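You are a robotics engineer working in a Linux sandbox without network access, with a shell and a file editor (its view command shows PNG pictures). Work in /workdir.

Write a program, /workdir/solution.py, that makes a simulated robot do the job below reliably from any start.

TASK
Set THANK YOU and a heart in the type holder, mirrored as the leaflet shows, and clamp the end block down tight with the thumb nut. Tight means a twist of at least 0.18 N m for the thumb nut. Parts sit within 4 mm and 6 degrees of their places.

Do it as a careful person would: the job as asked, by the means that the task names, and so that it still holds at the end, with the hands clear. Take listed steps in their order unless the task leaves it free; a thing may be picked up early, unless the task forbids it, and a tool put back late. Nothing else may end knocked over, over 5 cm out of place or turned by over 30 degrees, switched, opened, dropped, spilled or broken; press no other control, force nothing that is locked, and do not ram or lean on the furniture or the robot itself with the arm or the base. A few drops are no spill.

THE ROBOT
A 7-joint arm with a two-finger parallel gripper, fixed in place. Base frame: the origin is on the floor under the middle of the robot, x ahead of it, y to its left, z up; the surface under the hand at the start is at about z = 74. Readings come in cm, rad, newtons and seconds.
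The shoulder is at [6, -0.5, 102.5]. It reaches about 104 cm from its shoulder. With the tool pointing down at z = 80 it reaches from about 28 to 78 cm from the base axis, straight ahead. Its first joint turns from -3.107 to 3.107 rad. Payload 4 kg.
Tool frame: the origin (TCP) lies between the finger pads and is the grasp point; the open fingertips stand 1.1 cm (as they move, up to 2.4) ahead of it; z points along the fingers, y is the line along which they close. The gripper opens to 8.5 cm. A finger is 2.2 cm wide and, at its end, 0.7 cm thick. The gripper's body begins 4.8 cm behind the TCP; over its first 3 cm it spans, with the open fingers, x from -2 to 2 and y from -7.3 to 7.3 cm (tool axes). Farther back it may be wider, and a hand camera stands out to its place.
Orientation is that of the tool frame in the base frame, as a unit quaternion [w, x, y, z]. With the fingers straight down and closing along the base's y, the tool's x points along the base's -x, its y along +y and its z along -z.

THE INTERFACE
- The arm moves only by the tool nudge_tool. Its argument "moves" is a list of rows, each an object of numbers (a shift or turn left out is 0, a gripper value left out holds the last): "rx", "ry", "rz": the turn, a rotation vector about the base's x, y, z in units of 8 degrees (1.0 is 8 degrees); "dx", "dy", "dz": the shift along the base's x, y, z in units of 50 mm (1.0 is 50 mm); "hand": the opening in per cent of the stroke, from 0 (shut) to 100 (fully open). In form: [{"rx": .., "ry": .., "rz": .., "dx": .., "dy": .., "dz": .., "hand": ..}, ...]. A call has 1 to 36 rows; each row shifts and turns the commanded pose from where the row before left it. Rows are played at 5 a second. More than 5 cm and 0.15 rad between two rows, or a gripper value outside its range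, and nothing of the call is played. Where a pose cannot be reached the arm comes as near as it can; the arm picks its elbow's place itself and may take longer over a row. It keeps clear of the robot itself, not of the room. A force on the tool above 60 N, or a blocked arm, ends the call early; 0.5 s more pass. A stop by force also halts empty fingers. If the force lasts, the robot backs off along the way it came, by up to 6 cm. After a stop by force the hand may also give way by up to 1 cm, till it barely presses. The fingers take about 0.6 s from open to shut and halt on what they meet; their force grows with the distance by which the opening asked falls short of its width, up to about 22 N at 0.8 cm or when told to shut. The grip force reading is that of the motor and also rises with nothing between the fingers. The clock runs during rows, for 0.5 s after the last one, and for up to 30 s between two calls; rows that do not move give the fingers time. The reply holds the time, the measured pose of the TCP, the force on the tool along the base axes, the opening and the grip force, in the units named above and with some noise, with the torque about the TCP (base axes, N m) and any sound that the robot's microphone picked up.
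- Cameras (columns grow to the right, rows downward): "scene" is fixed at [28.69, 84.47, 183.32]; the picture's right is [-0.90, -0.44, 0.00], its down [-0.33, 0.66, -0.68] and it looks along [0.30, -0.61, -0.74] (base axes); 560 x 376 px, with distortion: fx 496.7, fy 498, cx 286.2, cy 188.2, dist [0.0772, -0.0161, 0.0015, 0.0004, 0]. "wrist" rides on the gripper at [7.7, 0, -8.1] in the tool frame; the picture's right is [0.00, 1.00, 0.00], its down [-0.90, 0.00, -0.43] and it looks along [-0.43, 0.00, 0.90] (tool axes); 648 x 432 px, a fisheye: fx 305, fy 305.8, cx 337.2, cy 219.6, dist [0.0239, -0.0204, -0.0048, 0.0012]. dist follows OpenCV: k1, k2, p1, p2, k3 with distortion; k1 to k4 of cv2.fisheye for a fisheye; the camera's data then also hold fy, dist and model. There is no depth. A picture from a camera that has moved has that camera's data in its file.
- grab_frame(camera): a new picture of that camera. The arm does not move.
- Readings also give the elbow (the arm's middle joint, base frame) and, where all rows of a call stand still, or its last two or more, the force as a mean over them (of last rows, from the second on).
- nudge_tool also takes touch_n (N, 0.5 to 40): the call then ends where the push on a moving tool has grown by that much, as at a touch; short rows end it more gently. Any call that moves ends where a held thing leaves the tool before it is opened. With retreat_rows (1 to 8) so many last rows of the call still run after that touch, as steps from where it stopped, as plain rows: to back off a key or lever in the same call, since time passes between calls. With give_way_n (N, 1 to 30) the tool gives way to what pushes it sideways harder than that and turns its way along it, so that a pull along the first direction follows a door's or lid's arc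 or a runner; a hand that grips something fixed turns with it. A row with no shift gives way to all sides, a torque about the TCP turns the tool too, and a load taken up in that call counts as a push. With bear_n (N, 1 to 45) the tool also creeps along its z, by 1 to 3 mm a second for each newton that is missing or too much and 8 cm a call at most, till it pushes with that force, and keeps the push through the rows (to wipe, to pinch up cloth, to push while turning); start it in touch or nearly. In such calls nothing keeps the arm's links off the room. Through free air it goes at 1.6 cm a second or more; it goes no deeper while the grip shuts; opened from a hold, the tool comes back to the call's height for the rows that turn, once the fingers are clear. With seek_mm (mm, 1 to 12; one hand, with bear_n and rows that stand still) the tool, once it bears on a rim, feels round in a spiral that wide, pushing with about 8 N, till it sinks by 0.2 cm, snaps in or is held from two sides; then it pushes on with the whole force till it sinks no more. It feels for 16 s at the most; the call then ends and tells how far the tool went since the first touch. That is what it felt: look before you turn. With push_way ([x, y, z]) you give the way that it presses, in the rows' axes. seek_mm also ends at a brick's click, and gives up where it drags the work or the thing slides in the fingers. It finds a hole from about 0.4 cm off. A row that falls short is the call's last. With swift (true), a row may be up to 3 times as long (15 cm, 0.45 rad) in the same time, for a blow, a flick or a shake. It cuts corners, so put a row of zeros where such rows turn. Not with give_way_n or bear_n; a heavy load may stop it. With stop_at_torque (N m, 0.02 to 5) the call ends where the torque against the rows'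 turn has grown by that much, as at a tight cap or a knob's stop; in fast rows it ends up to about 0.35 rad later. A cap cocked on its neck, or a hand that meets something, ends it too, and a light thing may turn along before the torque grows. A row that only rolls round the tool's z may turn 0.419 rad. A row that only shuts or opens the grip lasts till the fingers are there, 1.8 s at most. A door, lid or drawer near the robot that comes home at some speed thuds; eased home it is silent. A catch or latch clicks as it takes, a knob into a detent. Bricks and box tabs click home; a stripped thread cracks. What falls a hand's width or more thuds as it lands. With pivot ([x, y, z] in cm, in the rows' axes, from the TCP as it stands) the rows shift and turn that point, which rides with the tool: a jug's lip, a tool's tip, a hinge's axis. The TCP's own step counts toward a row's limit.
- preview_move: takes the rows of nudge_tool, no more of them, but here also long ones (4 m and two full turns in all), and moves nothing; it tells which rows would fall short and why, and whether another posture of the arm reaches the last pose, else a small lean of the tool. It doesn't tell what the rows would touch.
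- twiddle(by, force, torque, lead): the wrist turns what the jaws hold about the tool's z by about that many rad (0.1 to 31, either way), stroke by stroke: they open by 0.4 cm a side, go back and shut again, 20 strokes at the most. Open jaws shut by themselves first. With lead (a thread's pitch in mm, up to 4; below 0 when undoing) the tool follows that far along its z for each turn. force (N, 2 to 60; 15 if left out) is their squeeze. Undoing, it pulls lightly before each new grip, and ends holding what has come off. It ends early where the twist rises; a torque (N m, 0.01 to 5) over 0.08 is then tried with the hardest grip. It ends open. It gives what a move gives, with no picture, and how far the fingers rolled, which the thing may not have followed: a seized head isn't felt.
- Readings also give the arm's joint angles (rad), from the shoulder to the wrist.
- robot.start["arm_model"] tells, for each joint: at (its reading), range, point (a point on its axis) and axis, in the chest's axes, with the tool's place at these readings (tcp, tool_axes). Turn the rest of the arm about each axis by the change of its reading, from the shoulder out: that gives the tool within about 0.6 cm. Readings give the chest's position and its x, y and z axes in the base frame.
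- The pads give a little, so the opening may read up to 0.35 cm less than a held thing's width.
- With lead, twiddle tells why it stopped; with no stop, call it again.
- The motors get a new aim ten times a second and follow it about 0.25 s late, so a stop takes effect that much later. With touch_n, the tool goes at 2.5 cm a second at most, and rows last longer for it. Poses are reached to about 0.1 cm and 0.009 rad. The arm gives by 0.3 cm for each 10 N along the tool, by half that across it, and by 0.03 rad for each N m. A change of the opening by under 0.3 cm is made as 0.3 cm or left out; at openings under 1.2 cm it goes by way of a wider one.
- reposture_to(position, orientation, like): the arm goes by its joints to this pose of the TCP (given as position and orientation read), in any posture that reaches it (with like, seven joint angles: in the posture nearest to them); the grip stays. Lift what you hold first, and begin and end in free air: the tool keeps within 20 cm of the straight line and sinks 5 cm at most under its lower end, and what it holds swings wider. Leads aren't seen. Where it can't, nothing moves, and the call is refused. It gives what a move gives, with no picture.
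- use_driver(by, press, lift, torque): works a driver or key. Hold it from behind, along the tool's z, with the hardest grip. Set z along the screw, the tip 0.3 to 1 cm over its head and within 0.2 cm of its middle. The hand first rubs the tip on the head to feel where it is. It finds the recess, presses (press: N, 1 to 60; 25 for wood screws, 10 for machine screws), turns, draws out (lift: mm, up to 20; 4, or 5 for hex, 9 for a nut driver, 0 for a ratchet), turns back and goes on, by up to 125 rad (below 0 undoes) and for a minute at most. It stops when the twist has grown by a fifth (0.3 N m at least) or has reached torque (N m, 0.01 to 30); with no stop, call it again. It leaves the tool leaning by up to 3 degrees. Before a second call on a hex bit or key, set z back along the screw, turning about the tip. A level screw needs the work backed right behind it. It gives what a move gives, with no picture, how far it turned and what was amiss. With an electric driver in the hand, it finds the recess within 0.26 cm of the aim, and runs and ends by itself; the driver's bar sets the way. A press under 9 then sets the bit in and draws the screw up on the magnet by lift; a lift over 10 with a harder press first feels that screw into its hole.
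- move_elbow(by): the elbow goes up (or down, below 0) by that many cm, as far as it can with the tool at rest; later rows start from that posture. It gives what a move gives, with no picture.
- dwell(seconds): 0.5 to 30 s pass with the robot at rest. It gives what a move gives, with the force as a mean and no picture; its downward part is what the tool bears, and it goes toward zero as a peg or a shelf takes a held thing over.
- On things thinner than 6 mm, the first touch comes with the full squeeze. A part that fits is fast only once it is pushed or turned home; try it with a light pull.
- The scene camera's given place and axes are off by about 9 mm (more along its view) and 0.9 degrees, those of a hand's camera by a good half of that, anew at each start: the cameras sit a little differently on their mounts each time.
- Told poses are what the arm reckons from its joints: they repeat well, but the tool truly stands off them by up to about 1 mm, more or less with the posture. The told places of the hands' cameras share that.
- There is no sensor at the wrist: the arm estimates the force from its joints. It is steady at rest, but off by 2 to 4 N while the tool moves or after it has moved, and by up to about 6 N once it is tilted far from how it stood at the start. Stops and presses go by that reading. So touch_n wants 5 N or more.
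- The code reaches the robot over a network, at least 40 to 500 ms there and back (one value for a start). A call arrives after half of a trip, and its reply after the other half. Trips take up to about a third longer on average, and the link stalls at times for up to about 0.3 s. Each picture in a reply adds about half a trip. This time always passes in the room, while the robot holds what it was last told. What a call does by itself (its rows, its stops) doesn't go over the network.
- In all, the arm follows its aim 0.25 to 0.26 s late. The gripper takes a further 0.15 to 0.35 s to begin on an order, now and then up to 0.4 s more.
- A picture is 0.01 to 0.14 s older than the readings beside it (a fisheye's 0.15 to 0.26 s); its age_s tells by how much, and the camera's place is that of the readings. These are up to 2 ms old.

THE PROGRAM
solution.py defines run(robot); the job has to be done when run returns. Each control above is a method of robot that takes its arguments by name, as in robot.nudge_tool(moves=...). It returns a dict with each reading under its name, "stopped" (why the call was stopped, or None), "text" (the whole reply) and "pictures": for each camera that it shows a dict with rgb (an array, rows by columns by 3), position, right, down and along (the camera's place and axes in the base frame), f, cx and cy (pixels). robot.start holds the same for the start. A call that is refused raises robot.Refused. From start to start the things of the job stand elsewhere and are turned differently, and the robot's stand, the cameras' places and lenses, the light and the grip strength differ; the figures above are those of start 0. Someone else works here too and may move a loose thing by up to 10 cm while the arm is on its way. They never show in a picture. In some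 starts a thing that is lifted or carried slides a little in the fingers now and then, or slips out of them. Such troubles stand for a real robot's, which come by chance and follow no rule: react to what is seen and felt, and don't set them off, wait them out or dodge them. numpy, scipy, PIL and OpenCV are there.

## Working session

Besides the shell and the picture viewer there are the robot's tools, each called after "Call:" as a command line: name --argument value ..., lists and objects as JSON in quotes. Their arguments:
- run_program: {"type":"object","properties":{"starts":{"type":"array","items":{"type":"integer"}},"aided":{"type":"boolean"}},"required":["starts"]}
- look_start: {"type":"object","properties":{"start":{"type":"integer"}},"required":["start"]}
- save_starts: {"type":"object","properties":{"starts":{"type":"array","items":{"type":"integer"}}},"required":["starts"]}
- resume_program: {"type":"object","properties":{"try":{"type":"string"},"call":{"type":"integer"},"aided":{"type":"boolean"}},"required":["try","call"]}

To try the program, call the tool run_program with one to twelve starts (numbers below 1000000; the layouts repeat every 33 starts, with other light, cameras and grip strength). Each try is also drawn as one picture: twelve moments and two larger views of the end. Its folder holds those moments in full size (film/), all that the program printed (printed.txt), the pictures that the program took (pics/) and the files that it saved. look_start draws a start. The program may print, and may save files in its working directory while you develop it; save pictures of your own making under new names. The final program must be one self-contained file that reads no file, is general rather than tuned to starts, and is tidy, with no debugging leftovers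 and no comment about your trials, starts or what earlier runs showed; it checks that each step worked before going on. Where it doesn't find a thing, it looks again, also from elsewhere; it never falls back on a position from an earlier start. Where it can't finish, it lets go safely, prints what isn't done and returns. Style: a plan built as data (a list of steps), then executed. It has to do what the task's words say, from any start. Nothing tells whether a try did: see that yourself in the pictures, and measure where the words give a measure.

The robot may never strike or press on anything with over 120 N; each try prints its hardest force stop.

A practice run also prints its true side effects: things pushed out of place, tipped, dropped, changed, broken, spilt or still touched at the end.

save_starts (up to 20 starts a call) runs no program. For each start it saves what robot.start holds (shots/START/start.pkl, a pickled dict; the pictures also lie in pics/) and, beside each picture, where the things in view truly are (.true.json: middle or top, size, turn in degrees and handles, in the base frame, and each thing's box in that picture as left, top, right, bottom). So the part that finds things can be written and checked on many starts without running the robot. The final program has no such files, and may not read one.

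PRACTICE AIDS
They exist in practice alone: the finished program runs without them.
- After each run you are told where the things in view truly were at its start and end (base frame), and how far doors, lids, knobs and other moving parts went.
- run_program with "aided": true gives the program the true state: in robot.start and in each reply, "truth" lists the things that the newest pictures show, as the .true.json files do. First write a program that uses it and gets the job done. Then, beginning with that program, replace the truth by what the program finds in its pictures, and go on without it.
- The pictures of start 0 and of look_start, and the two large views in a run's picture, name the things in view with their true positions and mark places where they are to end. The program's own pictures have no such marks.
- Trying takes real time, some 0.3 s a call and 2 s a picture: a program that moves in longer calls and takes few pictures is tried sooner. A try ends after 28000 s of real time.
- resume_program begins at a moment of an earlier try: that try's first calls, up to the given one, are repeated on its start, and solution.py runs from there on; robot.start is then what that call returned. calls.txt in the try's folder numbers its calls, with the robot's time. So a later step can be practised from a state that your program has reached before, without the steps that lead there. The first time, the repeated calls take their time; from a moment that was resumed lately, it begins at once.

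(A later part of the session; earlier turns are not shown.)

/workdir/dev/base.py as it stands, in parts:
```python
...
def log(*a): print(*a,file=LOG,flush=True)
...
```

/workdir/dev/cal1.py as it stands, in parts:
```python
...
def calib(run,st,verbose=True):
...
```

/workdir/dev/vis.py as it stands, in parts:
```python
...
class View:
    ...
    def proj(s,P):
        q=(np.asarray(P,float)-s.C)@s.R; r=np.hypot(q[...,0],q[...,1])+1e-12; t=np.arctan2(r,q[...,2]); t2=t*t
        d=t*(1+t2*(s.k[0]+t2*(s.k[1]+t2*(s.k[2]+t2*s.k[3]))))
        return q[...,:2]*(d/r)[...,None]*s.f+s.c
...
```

```bash
cd /workdir; ls runs; grep -v '^hand' runs/010_start3/log.txt | sed -n '40,140p' | cut -c1-190
```

```text
003_start7
004_start7
005_start0
005_start6
006_start5
007_start5
008_start10
008_start12
008_start15
008_start16
008_start23
008_start26
008_start27
008_start29
008_start4
008_start6
009_start3
009_start5
010_start3
arc 45 -45 at 11.5 tq [-0.07, 0.0, -0.19] F [-0.5, 0.2, 3.1] 0.0 stopped in row 6: the held thing left th [76.9, 78.5] 27.0 t 226.1 []
arc 12 45 at 45.0 tq [0.17, 0.13, -0.14] F [1.5, -1.5, 1.9] 3.6  [76.9, 78.5] 28.0 t 229.2 []
arc 45 -45 at -45.2 tq [0.34, 0.54, -0.15] F [-3.0, -0.9, 2.9] 2.68  [76.9, 78.5] -62.0 t 233.7 []
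arc -45 45 at 45.0 tq [-0.22, 0.13, -0.18] F [1.4, 0.7, 2.1] 3.56  [76.9, 78.5] -62.0 t 238.9 []
arc 45 -45 at -44.9 tq [0.09, -0.02, -0.12] F [-4.9, -0.4, 2.8] 2.6  [76.9, 78.5] -154.0 t 243.4 []
arc -45 45 at 44.9 tq [-0.29, 0.21, -0.08] F [1.5, 1.1, 3.9] 3.6  [76.9, 78.5] -154.0 t 248.5 []
arc 45 -45 at -45.1 tq [0.07, 0.01, -0.17] F [-6.4, -0.2, 3.8] 2.68  [76.9, 78.5] 116.0 t 253.1 []
turned 1945.6212193874421
arc -45 45 at 44.7 tq [-0.01, 0.04, -0.34] F [-0.7, -0.2, 2.0] 3.56  [76.9, 78.5] 116.0 t 258.4 []
arc 45 36 at 36.0 tq [0.03, 0.15, -0.11] F [0.4, 0.1, 1.9] 2.6  [76.9, 78.5] 107.0 t 261.9 []
arc 36 27 at 27.0 tq [-0.16, 0.37, -0.03] F [-0.6, 0.1, 3.7] 2.6  [76.8, 78.5] 98.0 t 264.1 []
arc 27 18 at 17.7 tq [0.45, 0.49, -0.05] F [-1.1, -1.9, 2.8] 2.6  [76.8, 78.4] 89.0 t 266.3 []
arc 18 9 at 8.8 tq [0.26, 0.47, -0.11] F [-1.3, -1.7, 3.9] 2.6  [76.8, 78.4] 80.0 t 268.4 []
arc 9 0 at -0.1 tq [0.17, 0.12, -0.15] F [-4.4, -1.0, 3.7] 2.6  [76.8, 78.4] 71.0 t 270.6 []
arc 0 -9 at -8.8 tq [0.34, 0.43, -0.01] F [-2.1, -2.9, 4.8] 2.6  [76.8, 78.4] 62.0 t 272.8 []
arc -9 -18 at -18.0 tq [0.31, 0.18, -0.19] F [-3.8, -1.7, 1.6] 2.6  [76.8, 78.4] 53.0 t 274.9 []
arc -18 -27 at -27.2 tq [0.24, 0.34, -0.16] F [-3.1, -1.9, 2.5] 2.6  [76.8, 78.4] 43.0 t 277.1 []
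arc -27 -36 at -36.0 tq [0.2, -0.15, -0.15] F [-6.0, -1.7, 2.2] 2.6  [76.8, 78.4] 35.0 t 279.2 []
arc -36 -45 at -44.9 tq [0.2, 0.37, -0.2] F [-1.5, -0.4, 1.6] 2.6  [76.8, 78.4] 26.0 t 281.4 []
time: 281.4
position: [72.39, 41.53, 80.44]
orientation: [0.021, 0.978, -0.113, 0.172]
wrist_force: [-1.5, -0.4, 1.6]
mean force: [-1.53, -0.73, 1.67]
wrist_torque: [0.2, 0.37, -0.2]
width: 2.6
grip_force: 38.7
joint angles: [0.777, 1.29, 0.569, 0.478, -0.293, 1.197, -0.819]
elbow: [35.4, 27.9, 113.81]
joints allow a turn about the tool's z of: [2.269, -4.014]
chest position: [-0.01, 0.0, 102.47]
chest axes: [[1.0, 0.0, 0.0001], [0.0, 1.0, 0.0], [-0.0001, 0.0, 1.0]]
arc -45 45 at 44.9 tq [0.04, 0.01, -0.17] F [0.0, 0.7, 0.5] 3.56  [76.8, 78.4] 26.0 t 286.2 []
arc 45 36 at 36.0 tq [-0.02, -0.03, -0.23] F [-3.0, 2.1, 1.9] 2.68  [76.8, 78.4] 17.0 t 289.9 []
arc 36 27 at 27.0 tq [0.11, -0.07, -0.07] F [-3.0, -0.6, 2.5] 2.68  [76.8, 78.4] 8.0 t 292.1 []
arc 27 18 at 18.0 tq [-0.05, 0.14, -0.17] F [-2.5, 1.8, 1.5] 2.68  [76.8, 78.4] -1.0 t 294.2 []
arc 18 9 at 8.9 tq [-0.03, 0.06, -0.26] F [-3.4, 2.4, 1.6] 2.68  [76.8, 78.4] -10.0 t 296.4 []
arc 9 0 at -0.0 tq [0.06, 0.15, -0.25] F [-2.3, 2.7, 1.8] 2.68  [76.8, 78.4] -19.0 t 298.6 []
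arc 0 -9 at -8.9 tq [-0.05, 0.13, -0.04] F [-2.0, 2.5, 1.0] 2.68  [76.8, 78.4] -28.0 t 300.7 []
arc -9 -18 at -17.9 tq [-0.34, 0.26, -0.25] F [-3.0, 3.9, 3.7] 2.68  [76.8, 78.4] -37.0 t 302.9 []
arc -18 -27 at -27.1 tq [0.15, 0.04, -0.14] F [-1.2, 0.3, 2.0] 2.68  [76.8, 78.4] -46.0 t 305.0 []
arc -27 -36 at -36.1 tq [-0.01, 0.13, -0.16] F [0.5, 0.2, 1.9] 2.68  [76.8, 78.4] -55.0 t 307.2 []
arc -36 -45 at -45.0 tq [0.06, -0.03, -0.1] F [-1.1, 0.5, 1.9] 2.68  [76.8, 78.4] -64.0 t 309.4 []
time: 309.4
position: [72.42, 41.5, 80.44]
orientation: [0.018, 0.978, -0.115, 0.173]
wrist_force: [-1.1, 0.5, 1.9]
mean force: [-1.18, 0.56, 2.01]
wrist_torque: [0.06, -0.03, -0.1]
width: 2.68
grip_force: 38.8
joint angles: [0.775, 1.286, 0.564, 0.489, -0.291, 1.187, -0.819]
elbow: [35.39, 27.91, 114.0]
joints allow a turn about the tool's z of: [2.269, -4.014]
chest position: [-0.01, 0.0, 102.47]
chest axes: [[1.0, 0.0, 0.0], [0.0, 1.0, 0.0], [0.0, 0.0, 1.0]]
arc -45 45 at 44.9 tq [-0.02, -0.15, -0.24] F [-1.1, 0.4, 1.1] 3.56  [76.8, 78.4] -64.0 t 314.2 []
arc 45 36 at 35.8 tq [0.07, 0.06, -0.2] F [-2.0, 0.9, 2.2] 2.6  [76.8, 78.4] -74.0 t 317.7 []
arc 36 27 at 27.0 tq [-0.23, 0.41, -0.09] F [0.2, 1.8, 3.9] 2.6  [76.8, 78.4] -83.0 t 319.9 []
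arc 27 18 at 18.0 tq [0.12, 0.25, 0.0] F [-1.0, 0.2, 2.2] 2.6  [76.8, 78.4] -92.0 t 322.0 []
arc 18 9 at 9.0 tq [0.41, 0.44, -0.22] F [-3.8, -0.7, 3.1] 2.6  [76.8, 78.4] -101.0 t 324.2 []
arc 9 0 at -0.1 tq [-0.14, 0.16, -0.08] F [2.0, 2.3, 1.9] 2.6  [76.8, 78.4] -110.0 t 326.4 []
arc 0 -9 at -8.7 tq [0.09, 0.03, 0.06] F [-1.3, 2.0, 1.4] 2.6  [76.8, 78.4] -118.0 t 328.5 []
arc -9 -18 at -17.5 tq [0.18, 0.13, 0.14] F [-1.2, -0.5, 3.2] 2.6  [76.8, 78.4] -127.0 t 330.7 []
arc -18 -27 at -26.4 tq [0.42, 0.01, 0.31] F [-1.5, -3.2, 1.3] 2.6  [76.8, 78.4] -134.0 t 332.9 []
arc -27 -36 at -35.3 tq [0.18, 0.05, 0.1] F [-3.4, -1.9, 1.8] 2.6  [76.8, 78.4] -138.0 t 335.0 []
arc -36 -45 at -44.6 tq [0.32, 0.07, -0.07] F [-1.4, -1.0, 2.8] 0.0 stopped in row 4: the held thing left th [76.8, 78.4] -139.0 t 336.7 []
time: 336.7
position: [72.62, 41.65, 80.99]
orientation: [0.017, 0.978, -0.111, 0.176]
wrist_force: [-1.4, -1.0, 2.8]
wrist_torque: [0.32, 0.07, -0.07]
width: 0.0
grip_force: 30.8
joint angles: [0.771, 1.281, 0.555, 0.48, -0.281, 1.19, -0.815]
elbow: [35.4, 27.71, 114.19]
joints allow a turn about the tool's z of: [2.269, -4.014]
chest position: [-0.01, 0.0, 102.47]
chest axes: [[1.0, 0.0, 0.0], [0.0, 1.0, 0.0], [0.0, 0.0, 1.0]]
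stopped in row 4: the held thing left the tool; the commanded pose is now the measured one
arc -45 45 at 45.1 tq [-0.29, 0.15, -0.16] F [0.3, 0.9, 1.6] 3.6  [76.8, 78.4] -139.0 t 341.6 []
arc 45 36 at 36.7 tq [-0.09, 0.01, 0.22] F [0.5, -1.4, 1.0] 2.64  [76.8, 78.4] -141.0 t 345.2 []
arc 36 27 at 27.5 tq [0.01, 0.38, 0.12] F [0.0, -2.2, 3.7] 2.68  [76.8, 78.4] -141.0 t 347.3 []
arc 27 18 at 18.1 tq [-0.05, 0.41, -0.05] F [1.7, -0.4, 1.7] 0.0 stopped in row 4: the held thing left th [76.8, 78.4] -142.0 t 349.1 []
arc 18 9 at 8.9 tq [-0.03, 0.33, -0.2] F [4.0, -1.3, 8.9] 0.0  [76.8, 78.4] -142.0 t 351.3 []
arc 9 0 at -0.1 tq [-0.23, 0.4, -0.18] F [2.2, -1.1, 9.1] 0.0  [76.8, 78.4] -142.0 t 353.4 []
arc 0 -9 at -8.9 tq [0.02, 0.37, 0.0] F [1.6, -2.5, 9.4] 0.0  [76.8, 78.4] -142.0 t 355.6 []
arc -9 -18 at -18.0 tq [-0.25, 0.09, -0.25] F [0.7, -0.3, 8.5] 0.0  [76.8, 78.4] -142.0 t 357.8 []
arc -18 -27 at -26.9 tq [-0.25, 0.01, -0.18] F [-2.0, -2.0, 8.2] 0.0  [76.8, 78.4] -142.0 t 360.0 []
arc -27 -36 at -36.0 tq [0.05, 0.07, -0.18] F [-1.3, -3.6, 6.5] 0.0  [76.8, 78.4] -142.0 t 362.1 []
arc -36 -45 at -45.1 tq [0.16, 0.14, -0.09] F [-1.1, -3.9, 7.6] 0.0  [76.8, 78.4] -142.0 t 364.3 []
time: 364.3
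position: [72.6, 41.43, 81.0]
orientation: [0.02, 0.978, -0.115, 0.174]
wrist_force: [-1.1, -3.9, 7.6]
mean force: [-1.19, -3.82, 7.76]
wrist_torque: [0.16, 0.14, -0.09]
width: 0.0
grip_force: 28.5
joint angles: [0.761, 1.285, 0.517, 0.463, -0.239, 1.204, -0.833]
elbow: [35.71, 27.38, 114.1]
```

```bash
cd /workdir; cat dev/mont.py; python -c "
import pickle
for r in ['005_start0','006_start5','008_start15']:
    L=pickle.load(open(f'runs/{r}/shots.pkl','rb')); print(r,len(L),[p['tag'] for p in L][:60])
L=pickle.load(open('runs/005_start0/shots.pkl','rb'))
print({k:(v if k not in('rgb','truth','reading') else '') for k,v in L[0].items()})
for p in L: print(p['tag'],p['reading']['position'],p['reading']['orientation'],p['reading']['width'])
"
```

```text
import sys,cv2,numpy as np,glob
def mont(files,out,cols=2,scale=1.0,rot=False,crop=None):
    ims=[]
    for f in files:
        im=cv2.imread(f)
        if crop: im=im[crop[1]:crop[3],crop[0]:crop[2]]
        if rot: im=im[::-1,::-1].copy()
        im=cv2.resize(im,None,fx=scale,fy=scale,interpolation=cv2.INTER_CUBIC)
        if ims and im.shape!=ims[0].shape: im=cv2.resize(im,ims[0].shape[1::-1])
        cv2.putText(im,f.split('/')[-1][:-4],(5,18),0,0.55,(0,0,255),2); ims.append(im)
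    while len(ims)%cols: ims.append(np.zeros_like(ims[0]))
    cv2.imwrite(out,np.vstack([np.hstack(ims[i:i+cols]) for i in range(0,len(ims),cols)]))
005_start0 32 ['fingers', 'fingers', 'fingers', 'fingers', 'fingers', 'over', 'holder', 'holder', 'holder', 'holder', 'holder', 'holder', 'holder', 'holder', 'holder', 'holder', 'holder', 'holder', 'holder', 'holder', 'holder', 'case', 'case', 'case', 'case', 'case', 'case', 'case', 'case', 'case', 'case', 'case']
006_start5 64 ['over', 'over', 'above letter t block', 'gripped letter t block', 'lifted letter t block', 'hover letter t block', 'placed letter t block', 'above letter h block', 'gripped letter h block', 'lifted letter h block', 'hover letter h block', 'placed letter h block', 'above letter a block', 'gripped letter a block', 'lifted letter a block', 'hover letter a block', 'placed letter a block', 'above letter n block', 'gripped letter n block', 'lifted letter n block', 'hover letter n block', 'placed letter n block', 'above letter k block', 'gripped letter k block', 'lifted letter k block', 'hover letter k block', 'placed letter k block', 'above blank space block', 'gripped blank space block', 'lifted blank space block', 'hover blank space block', 'placed blank space block', 'above letter y block', 'gripped letter y block', 'lifted letter y block', 'hover letter y block', 'placed letter y block', 'above letter o block', 'gripped letter o block', 'lifted letter o block', 'hover letter o block', 'placed letter o block', 'above letter u block', 'gripped letter u block', 'lifted letter u block', 'hover letter u block', 'placed letter u block', 'above heart type block', 'gripped heart type block', 'lifted heart type block', 'hover heart type block', 'placed heart type block', 'over', 'above end', 'gripped end', 'lifted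 end', 'hover end', 'seated end', 'placed end', 'above nut']
008_start15 26 ['over', 'over', 'over', 'over', 'above letter t block', 'hover letter t block', 'above letter h block', 'hover letter h block', 'above letter a block', 'hover letter a block', 'above letter n block', 'hover letter n block', 'above letter k block', 'hover letter k block', 'above blank space block', 'hover blank space block', 'above letter y block', 'hover letter y block', 'above letter o block', 'hover letter o block', 'above letter u block', 'hover letter u block', 'above heart type block', 'hover heart type block', 'near end block', 'near end block']
{'position': array([ 42.84, -20.17, 109.78]), 'right': array([-1.6e-03,  1.0e+00, -8.0e-04]), 'down': array([0.9017, 0.0018, 0.4325]), 'along': array([ 4.325e-01, -1.000e-04, -9.017e-01]), 'f': 305.0, 'cx': 337.2, 'cy': 219.6, 'fy': 305.8, 'dist': array([ 0.0239, -0.0204, -0.0048,  0.0012]), 'model': 'fisheye', 'age_s': 0.213, 'rgb': '', 'tag': 'fingers', 'reading': '', 'truth': ''}
fingers [50.5, -20.11, 101.69] [0.001, 0.0, 1.0, 0.0] 8.53
fingers [50.5, -20.11, 101.69] [0.001, 0.0, 1.0, 0.0] 5.92
fingers [50.5, -20.11, 101.69] [0.001, 0.0, 1.0, 0.0] 3.4
fingers [50.5, -20.11, 101.69] [0.001, 0.0, 1.0, 0.0] 0.0
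fingers [50.5, -20.11, 101.69] [0.001, 0.0, 1.0, 0.0] 3.4
over [62.0, 21.95, 94.98] [-0.001, 0.707, 0.707, -0.001] 3.4
holder [68.06, 17.2, 88.0] [-0.001, 0.707, 0.707, -0.001] 3.4
holder [67.94, 9.22, 81.98] [0.002, 0.707, 0.707, 0.003] 3.4
holder [68.04, 17.26, 81.98] [0.0, 0.708, 0.706, -0.001] 3.4
holder [68.0, 25.15, 83.07] [0.0, 0.708, 0.706, -0.001] 3.4
holder [68.02, 29.15, 81.98] [0.001, 0.705, 0.709, 0.0] 3.4
holder [67.89, 29.21, 80.47] [0.118, 0.698, 0.697, -0.114] 3.4
holder [67.98, 25.17, 83.99] [-0.003, 0.923, 0.384, 0.002] 3.4
holder [68.0, 25.16, 84.0] [0.0, 1.0, -0.002, -0.001] 3.4
holder [67.97, 17.25, 84.96] [0.002, 1.0, 0.002, -0.003] 3.4
holder [68.05, 8.14, 83.99] [-0.001, 1.0, -0.001, 0.001] 3.4
holder [68.01, 8.26, 83.98] [-0.001, 0.924, -0.383, 0.0] 3.4
holder [68.04, 5.11, 82.01] [0.001, 0.708, -0.706, -0.001] 3.4
holder [67.92, 17.24, 81.98] [0.001, 0.708, -0.706, -0.001] 3.4
holder [68.04, 25.19, 82.99] [0.001, -0.705, 0.709, 0.001] 3.4
holder [68.01, 17.19, 90.03] [-0.001, 0.708, -0.706, 0.001] 3.4
case [67.22, -16.23, 90.07] [0.0, 0.828, -0.56, 0.001] 3.4
case [67.15, -16.13, 84.01] [0.0, 0.828, -0.561, 0.001] 3.4
case [67.24, -16.2, 86.02] [0.002, 0.98, -0.197, 0.001] 3.4
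case [67.21, -16.21, 85.97] [-0.001, 0.982, 0.19, 0.0] 3.4
case [67.21, -16.16, 85.97] [0.0, 0.832, 0.554, 0.0] 3.4
case [67.18, -16.31, 89.99] [0.001, 0.561, 0.828, 0.002] 3.4
case [67.23, -16.09, 83.06] [0.0, 0.558, 0.83, -0.001] 3.4
case [67.16, -11.28, 82.99] [0.0, 0.558, 0.83, -0.001] 3.4
case [67.16, -21.22, 83.04] [0.0, 0.561, 0.828, -0.001] 3.4
case [67.28, -16.16, 83.98] [0.182, 0.546, 0.809, -0.121] 3.4
case [67.17, -16.16, 85.97] [-0.181, 0.544, 0.81, 0.124] 3.4
```

View /workdir/start0/pics/000_scene.png

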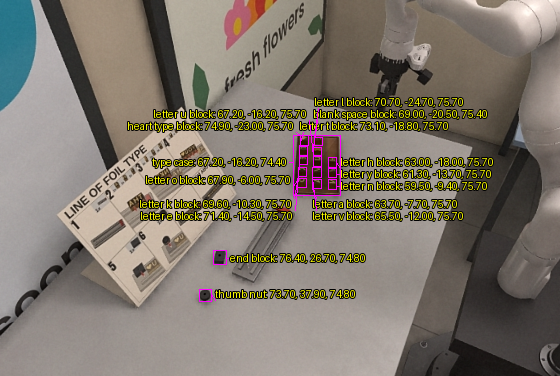

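```bash
cd /workdir; cat > dev/show.py <<'EOF'
import sys,pickle,cv2,numpy as np
def grid(ims,out,cols=2,scale=1.0):
    ims=[cv2.resize(i,None,fx=scale,fy=scale,interpolation=cv2.INTER_CUBIC) if scale!=1 else i for i in ims]
    h=max(i.shape[0] for i in ims); w=max(i.shape[1] for i in ims)
    ims=[np.pad(i,((0,h-i.shape[0]),(0,w-i.shape[1]),(0,0))) for i in ims]
    while len(ims)%cols: ims.append(np.zeros_like(ims[0]))
    cv2.imwrite(out,np.vstack([np.hstack(ims[i:i+cols]) for i in range(0,len(ims),cols)])[...,::-1])
def load(r): return pickle.load(open(f'/workdir/runs/{r}/shots.pkl','rb'))
EOF
python - <<'EOF'
import sys; sys.path.insert(0,'dev')
from show import *
A=load('005_start0'); B=load('006_start5')
grid([A[5]['rgb'],A[27]['rgb'],B[12]['rgb'],B[15]['rgb'],B[57]['rgb'],B[60]['rgb']],'/tmp/a.png')
EOF
```

```text
(no output)
```

View /tmp/a.png

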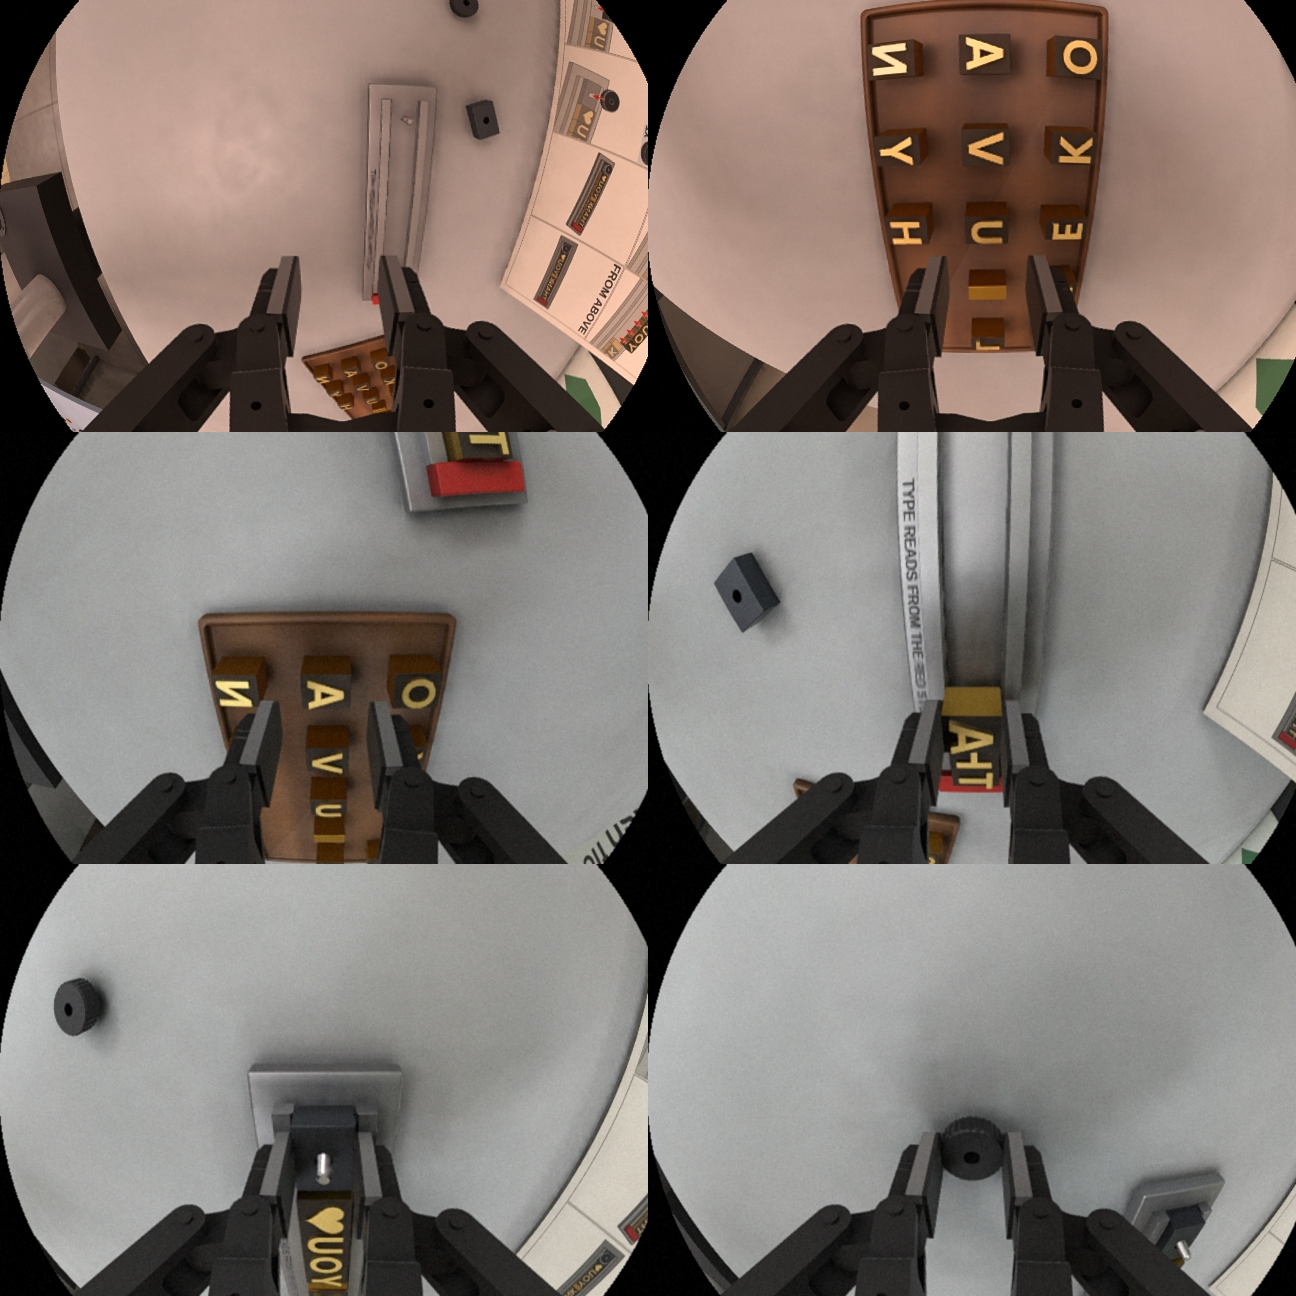

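```bash
cd /workdir; python - <<'EOF'
import sys,json; sys.path.insert(0,'dev')
from show import *; from cal1 import *
print(json.load(open('shots/0/pics/000_scene.true.json')).keys())
acc={}
for st in (0,6):
    fix,X,L=calib('005',st,False)
    T={t['name']:t for t in json.load(open(f'shots/{st}/pics/000_wrist.true.json'))['things']}
    names=[n for n in T if n.startswith('letter') or n.startswith('heart')]
    for p in L:
        if p['tag']!='case': continue
        v=View(p,fix); g=v.rgb[...,1].astype(np.float32)
        for j,n in enumerate(names):
            uv=v.proj(X[j]); d=np.linalg.norm(X[j]-v.C)
            if not(25<uv[0]<620 and 30<uv[1]<235) or v.ray(uv)[2]>-0.8 or d>19: continue
            im,P=v.top(g,X[j],T[n]['yaw'],1.4,1.4,0.01); hi=np.percentile(im,96); lo=np.percentile(im,30)
            lab,k=ndimage.label(im>(hi+lo)/2); m=lab==1+np.argmax(ndimage.sum(lab>0,lab,range(1,k+1)))
            im,P=v.top(g,P[m].mean(0),T[n]['yaw'],1.4,1.4,0.01)
            acc.setdefault(n,[]).append((im-lo)/(hi-lo))
out={n:np.mean(a,0) for n,a in acc.items()}; pickle.dump(out,open('dev/glyph_avg.pkl','wb'))
ims=[]
for n,im in out.items():
    m=im>0.5; ys,xs=np.nonzero(m); print(n,len(acc[n]),'w',(xs.max()-xs.min()+1)/100,'h',(ys.max()-ys.min()+1)/100,'size',T[n]['size'])
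    ims.append(np.dstack([np.clip(im*200+40,0,255).astype(np.uint8)]*3))
grid(ims,'/tmp/a.png',4)
EOF
fc-list | head; python -c "import matplotlib; print(matplotlib.__file__)"
```

```text
dict_keys(['time_s', 'things'])
letter t block 8 w 1.25 h 1.71 size [1.5, 2.4, 2.3]
letter h block 6 w 1.42 h 1.69 size [1.8, 2.4, 2.3]
letter u block 9 w 1.36 h 1.69 size [1.7, 2.4, 2.3]
heart type block 4 w 1.85 h 1.59 size [2.2, 2.4, 2.3]Traceback (most recent call last):
  File "<stdin>", line 22, in <module>
KeyError: 'letter l block'
bash: fc-list: command not found
Traceback (most recent call last):
  File "<string>", line 1, in <module>
    import matplotlib; print(matplotlib.__file__)
    ^^^^^^^^^^^^^^^^^
ModuleNotFoundError: No module named 'matplotlib'
```

View /tmp/a.png

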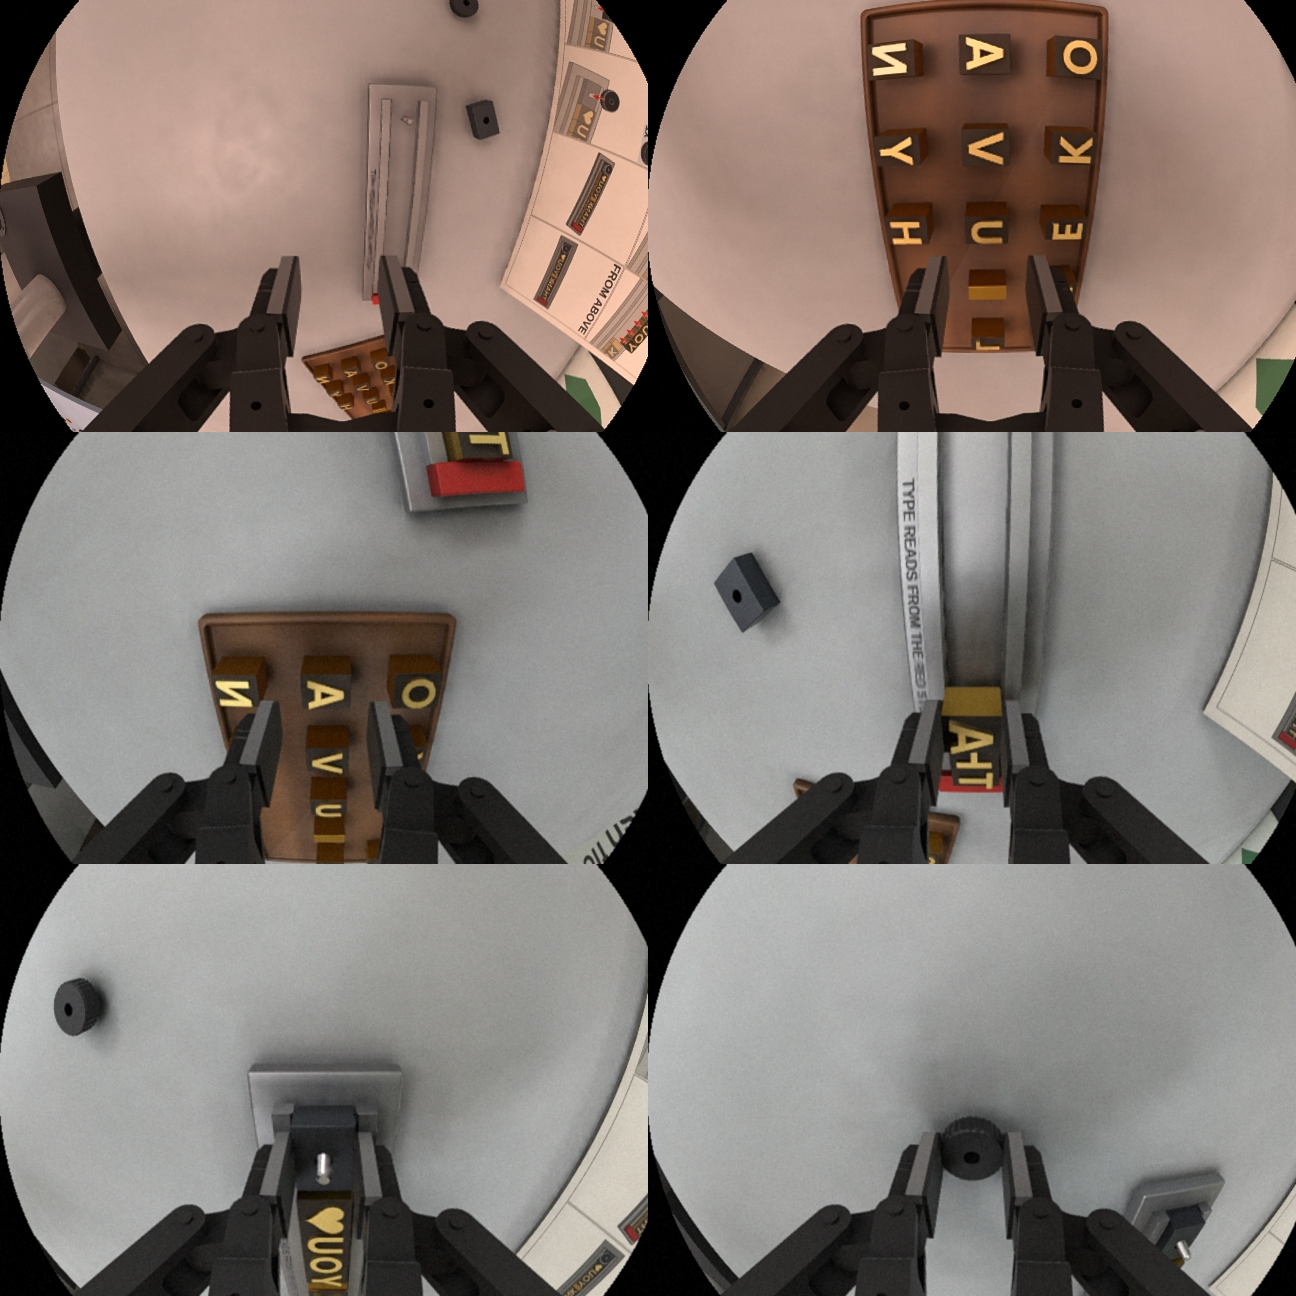

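```bash
cd /workdir; python - <<'EOF'
import sys,json; sys.path.insert(0,'dev')
from show import *; from vis import *
out=pickle.load(open('dev/glyph_avg.pkl','rb'))
T={t['name']:t for t in json.load(open(f'shots/0/pics/000_scene.true.json'))['things']}
ims=[]
for n,im in out.items():
    m=im>0.5; ys,xs=np.nonzero(m); print(n,'w',(xs.max()-xs.min()+1)/100,'h',(ys.max()-ys.min()+1)/100,'size',T[n]['size'])
    ims.append(np.dstack([np.clip(im*200+40,0,255).astype(np.uint8)]*3))
grid(ims,'/tmp/a.png',4)
EOF
```

```text
letter t block w 1.25 h 1.71 size [1.5, 2.4, 2.3]
letter h block w 1.42 h 1.69 size [1.8, 2.4, 2.3]
letter u block w 1.36 h 1.69 size [1.7, 2.4, 2.3]
heart type block w 1.85 h 1.59 size [2.2, 2.4, 2.3]
letter l block w 0.9 h 1.68 size [1.2, 2.4, 2.3]
letter e block w 1.0 h 1.68 size [1.3, 2.4, 2.3]
letter k block w 1.33 h 1.7 size [1.7, 2.4, 2.3]
letter a block w 1.55 h 1.69 size [2.0, 2.4, 2.3]
letter o block w 1.67 h 1.69 size [2.0, 2.4, 2.3]
letter v block w 1.59 h 1.69 size [1.9, 2.4, 2.3]
letter n block w 1.44 h 1.69 size [1.8, 2.4, 2.3]
letter y block w 1.41 h 1.69 size [1.6, 2.4, 2.3]
```

View /tmp/a.png

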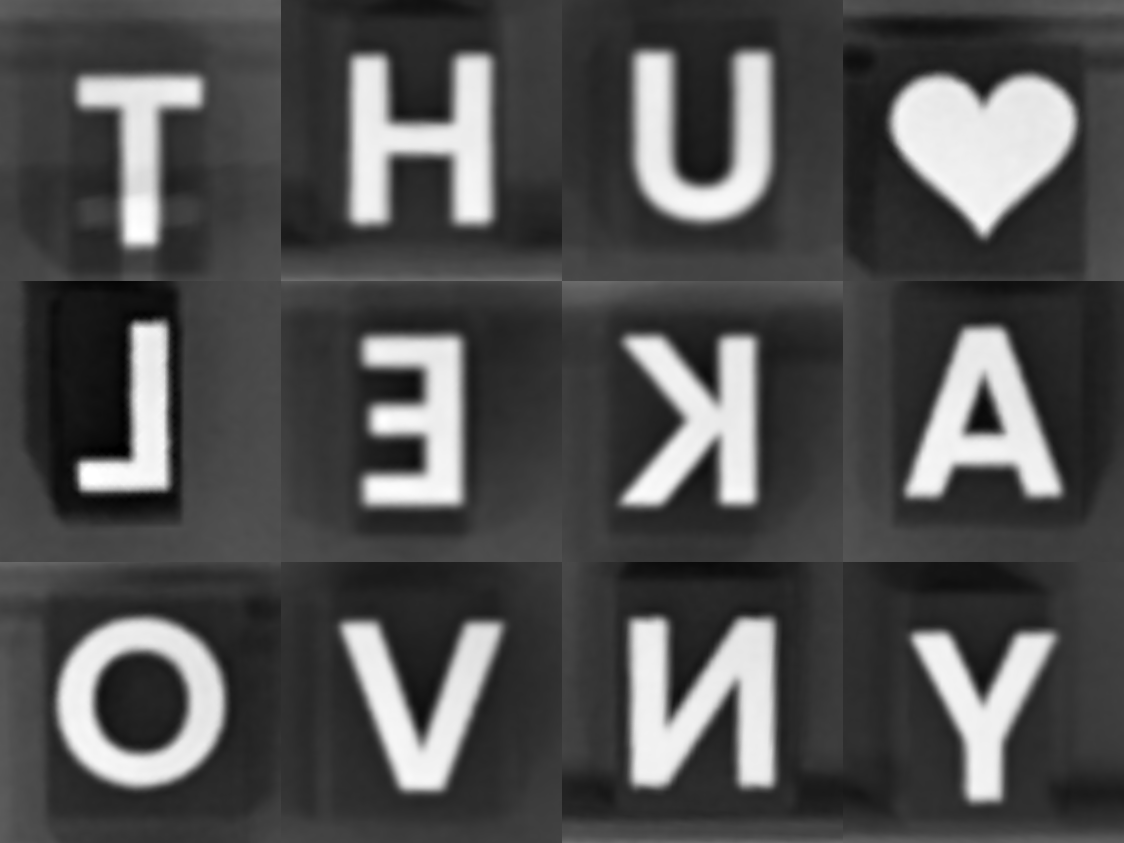

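```bash
cd /workdir; cat > dev/glyphs.py <<'EOF'
import numpy as np
def oval(a, b, start=0, end=360, n=24, y=0):
    t = np.radians(np.linspace(start, end, n, endpoint=abs(end - start) < 360))
    return list(zip(a * np.cos(t), y + b * np.sin(t)))
def mirrored(half):
    return half + [(-x, y) for x, y in reversed(half) if x]
GLYPHS = {
    "T": [mirrored([(18, -85), (18, 55), (62, 55), (62, 85)])],
    "H": [mirrored([(33, -15), (33, -85), (71, -85), (71, 85), (33, 85), (33, 15)])],
    "A": [mirrored([(32, -53), (44, -85), (80, -85), (19, 85)]), [(0, 42), (22, -22), (-22, -22)]],
    "N": [[(-72, -85), (-36, -85), (35, 24), (35, -85), (72, -85), (72, 85), (36, 85), (-35, -24), (-35, 85), (-72, 85)]],
    "K": [[(-70, -85), (-26, -85), (31, -8), (31, -85), (68, -85), (68, 85), (31, 85), (31, 12), (-24, 85), (-67, 85), (-1, 2)]],
    "Y": [mirrored([(18, -85), (18, -15), (73, 85), (35, 85), (0, 14)])],
    "O": [oval(84, 85), oval(47, 53, 360, 0)],
    "U": [oval(68, 62, 180, 360, 9, -23) + [(68, 85), (31, 85)] + oval(31, 31, 360, 180, 7, -22) + [(-31, 85), (-68, 85)]],
    "heart": [mirrored([(0, -83), (16, -60), (50, -30), (78, -2), (92, 26), (89, 52), (72, 74), (45, 82), (18, 72), (0, 46)])],
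    "L": [[(-45, -85), (45, -85), (45, 85), (9, 85), (9, -55), (-45, -55)]],
    "E": [[(-50, -85), (50, -85), (50, 85), (-50, 85), (-50, 55), (13, 55), (13, 15), (-43, 15), (-43, -15), (13, -15), (13, -55), (-50, -55)]],
    "V": [mirrored([(21, -85), (82, 85), (45, 85), (0, -44)])],
}
EOF
python - <<'EOF'
import sys,json; sys.path.insert(0,'dev')
from show import *; from vis import *; from glyphs import *
out=pickle.load(open('dev/glyph_avg.pkl','rb'))
ims=[]
for n,im in out.items():
    k='heart' if n.startswith('heart') else n.split()[1].upper()
    m=im>0.5; ys,xs=np.nonzero(m); c=np.array([(xs.max()+xs.min())/2,(ys.max()+ys.min())/2])
    I=np.dstack([np.clip(im*200+40,0,255).astype(np.uint8)]*3).copy()
    for poly in GLYPHS[k]:
        p=np.array(poly,float); area=0.5*np.sum(p[:,0]*np.roll(p[:,1],-1)-p[:,1]*np.roll(p[:,0],-1)); print(k,round(area),end='; ')
        cv2.polylines(I,[np.round((p*[1,-1]+c)*16).astype(np.int32)],True,(255,0,0),1,cv2.LINE_AA,4)
    ims.append(I)
grid(ims,'/tmp/a.png',4)
EOF
```

```text
T 8760; H 14900; U 13066; heart 18778; L 7740; E 11750; K 13268; A 14398; A -1408; O 22176; O -7737; V 11705; N 16741; Y 9135; 
```

View /tmp/a.png

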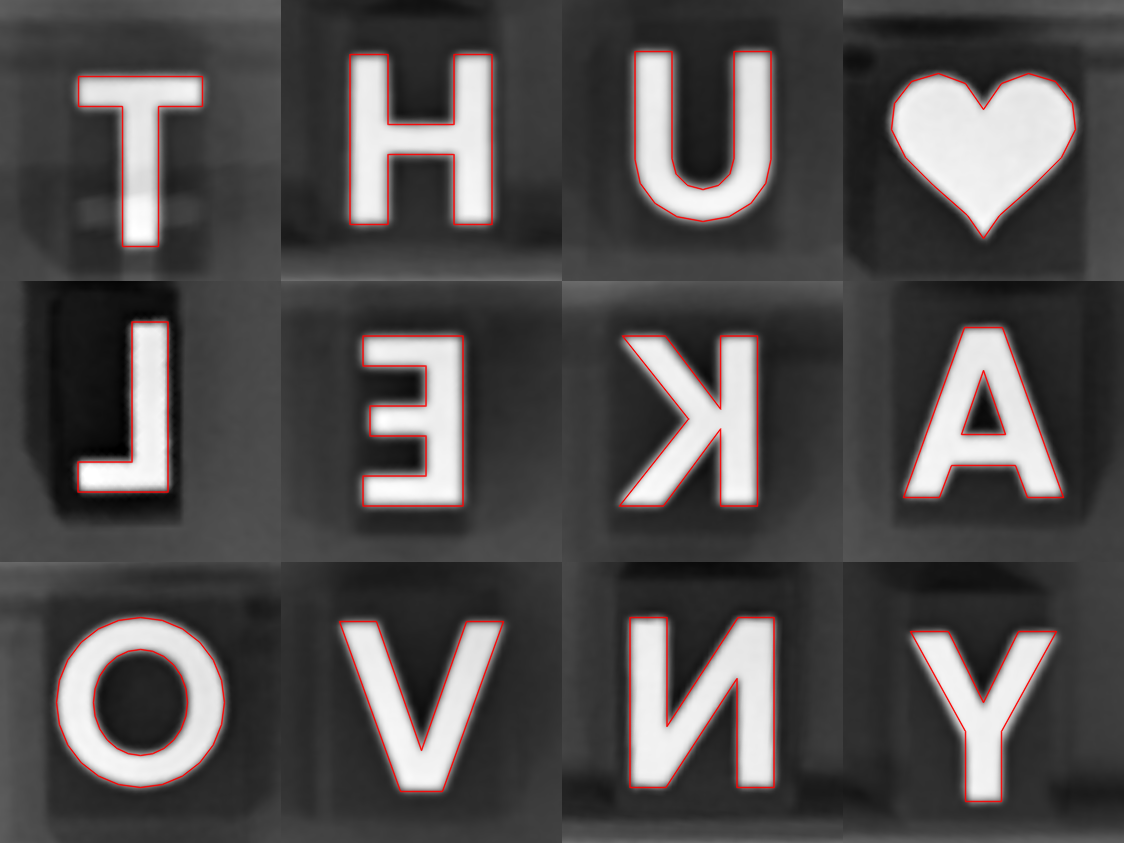

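```bash
cd /workdir; python - <<'EOF'
import sys,json,glob; sys.path.insert(0,'dev')
from show import *; from vis import *
def feat(rgb):
    f=rgb.astype(np.float32); s=f[20:240:4,100:560:4].reshape(-1,3); 
    l=np.log(s+1); cur=2*l[:,1]-l[:,0]-l[:,2]; g=s[(s.mean(1)>np.percentile(s.mean(1),50))]
    w=np.median(g,0); f=cv2.GaussianBlur(f/w,(0,0),0.7)
    l=np.log(f+0.06); return f,2*l[...,1]-l[...,0]-l[...,2]
ims=[]
for st in (15,16,26,29):
    L=load(f'008_start{st}'); print(st,[ (i,p['tag']) for i,p in enumerate(L) if p['tag'].startswith('near')])
    print([l.strip()[:200] for l in open(f'runs/008_start{st}/log.txt') if 'LOST' in l or 'left the' in l][:3])
    c=[p for p in L if p['tag'].startswith('near') and 'end' not in p['tag'] and 'nut' not in p['tag']] or [L[4]]
    f,y=feat(c[0]['rgb']); ims+=[c[0]['rgb'][:330],np.dstack([np.clip(y*300+60,0,255).astype(np.uint8)]*3)[:330]]
grid(ims,'/tmp/a.png',2,0.9)
EOF
```

```text
15 [(24, 'near end block'), (25, 'near end block')]
['[63.   18.49 81.6 ] err [ -2.23 -10.39  -0.09] [ 0.1  0.1 -4.8] F [0.1, 1.0, -0.2] w 0.0 27.1 stopped in row 5: the held thing left the tool; the commanded pose is  t 135.9 []', 'LOST letter y block time: 137.7']
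16 [(24, 'near thumb nut'), (25, 'near thumb nut')]
['[63.    8.47 81.6 ] err [ 0.03 -0.09  0.05] [ 0.1 -0.1 -0.2] F [2.7, 0.3, 1.0] w 0.0 23.7 stopped in row 7: the held thing left the tool; the commanded pose is  t 28.4 []', 'LOST letter t block time: 29.9']
26 [(24, 'near end block'), (25, 'near end block')]
['[56.98  5.84 81.4 ] err [0.03 0.06 0.12] [0.  0.  0.2] F [1.5, -1.3, -0.1] w 0.0 36.7 stopped in row 3: the held thing left the tool; the commanded pose is  t 50.4 []', 'LOST letter a block time: 53.2']
29 [(24, 'near end block'), (25, 'near end block'), (26, 'near thumb nut'), (27, 'near thumb nut')]
['[63.   18.47 80.  ] err [ 0.05 -0.07  0.41] [ 0.2 -0.2 -0.1] F [-0.8, -1.1, 0.3] w 0.0 34.4 stopped in row 3: the held thing left the tool; the commanded pose is  t 23.0 []', 'LOST letter t block time: 23.0', 'stopped in row 3: the held thing left the tool; the commanded pose is now the measured one']
```

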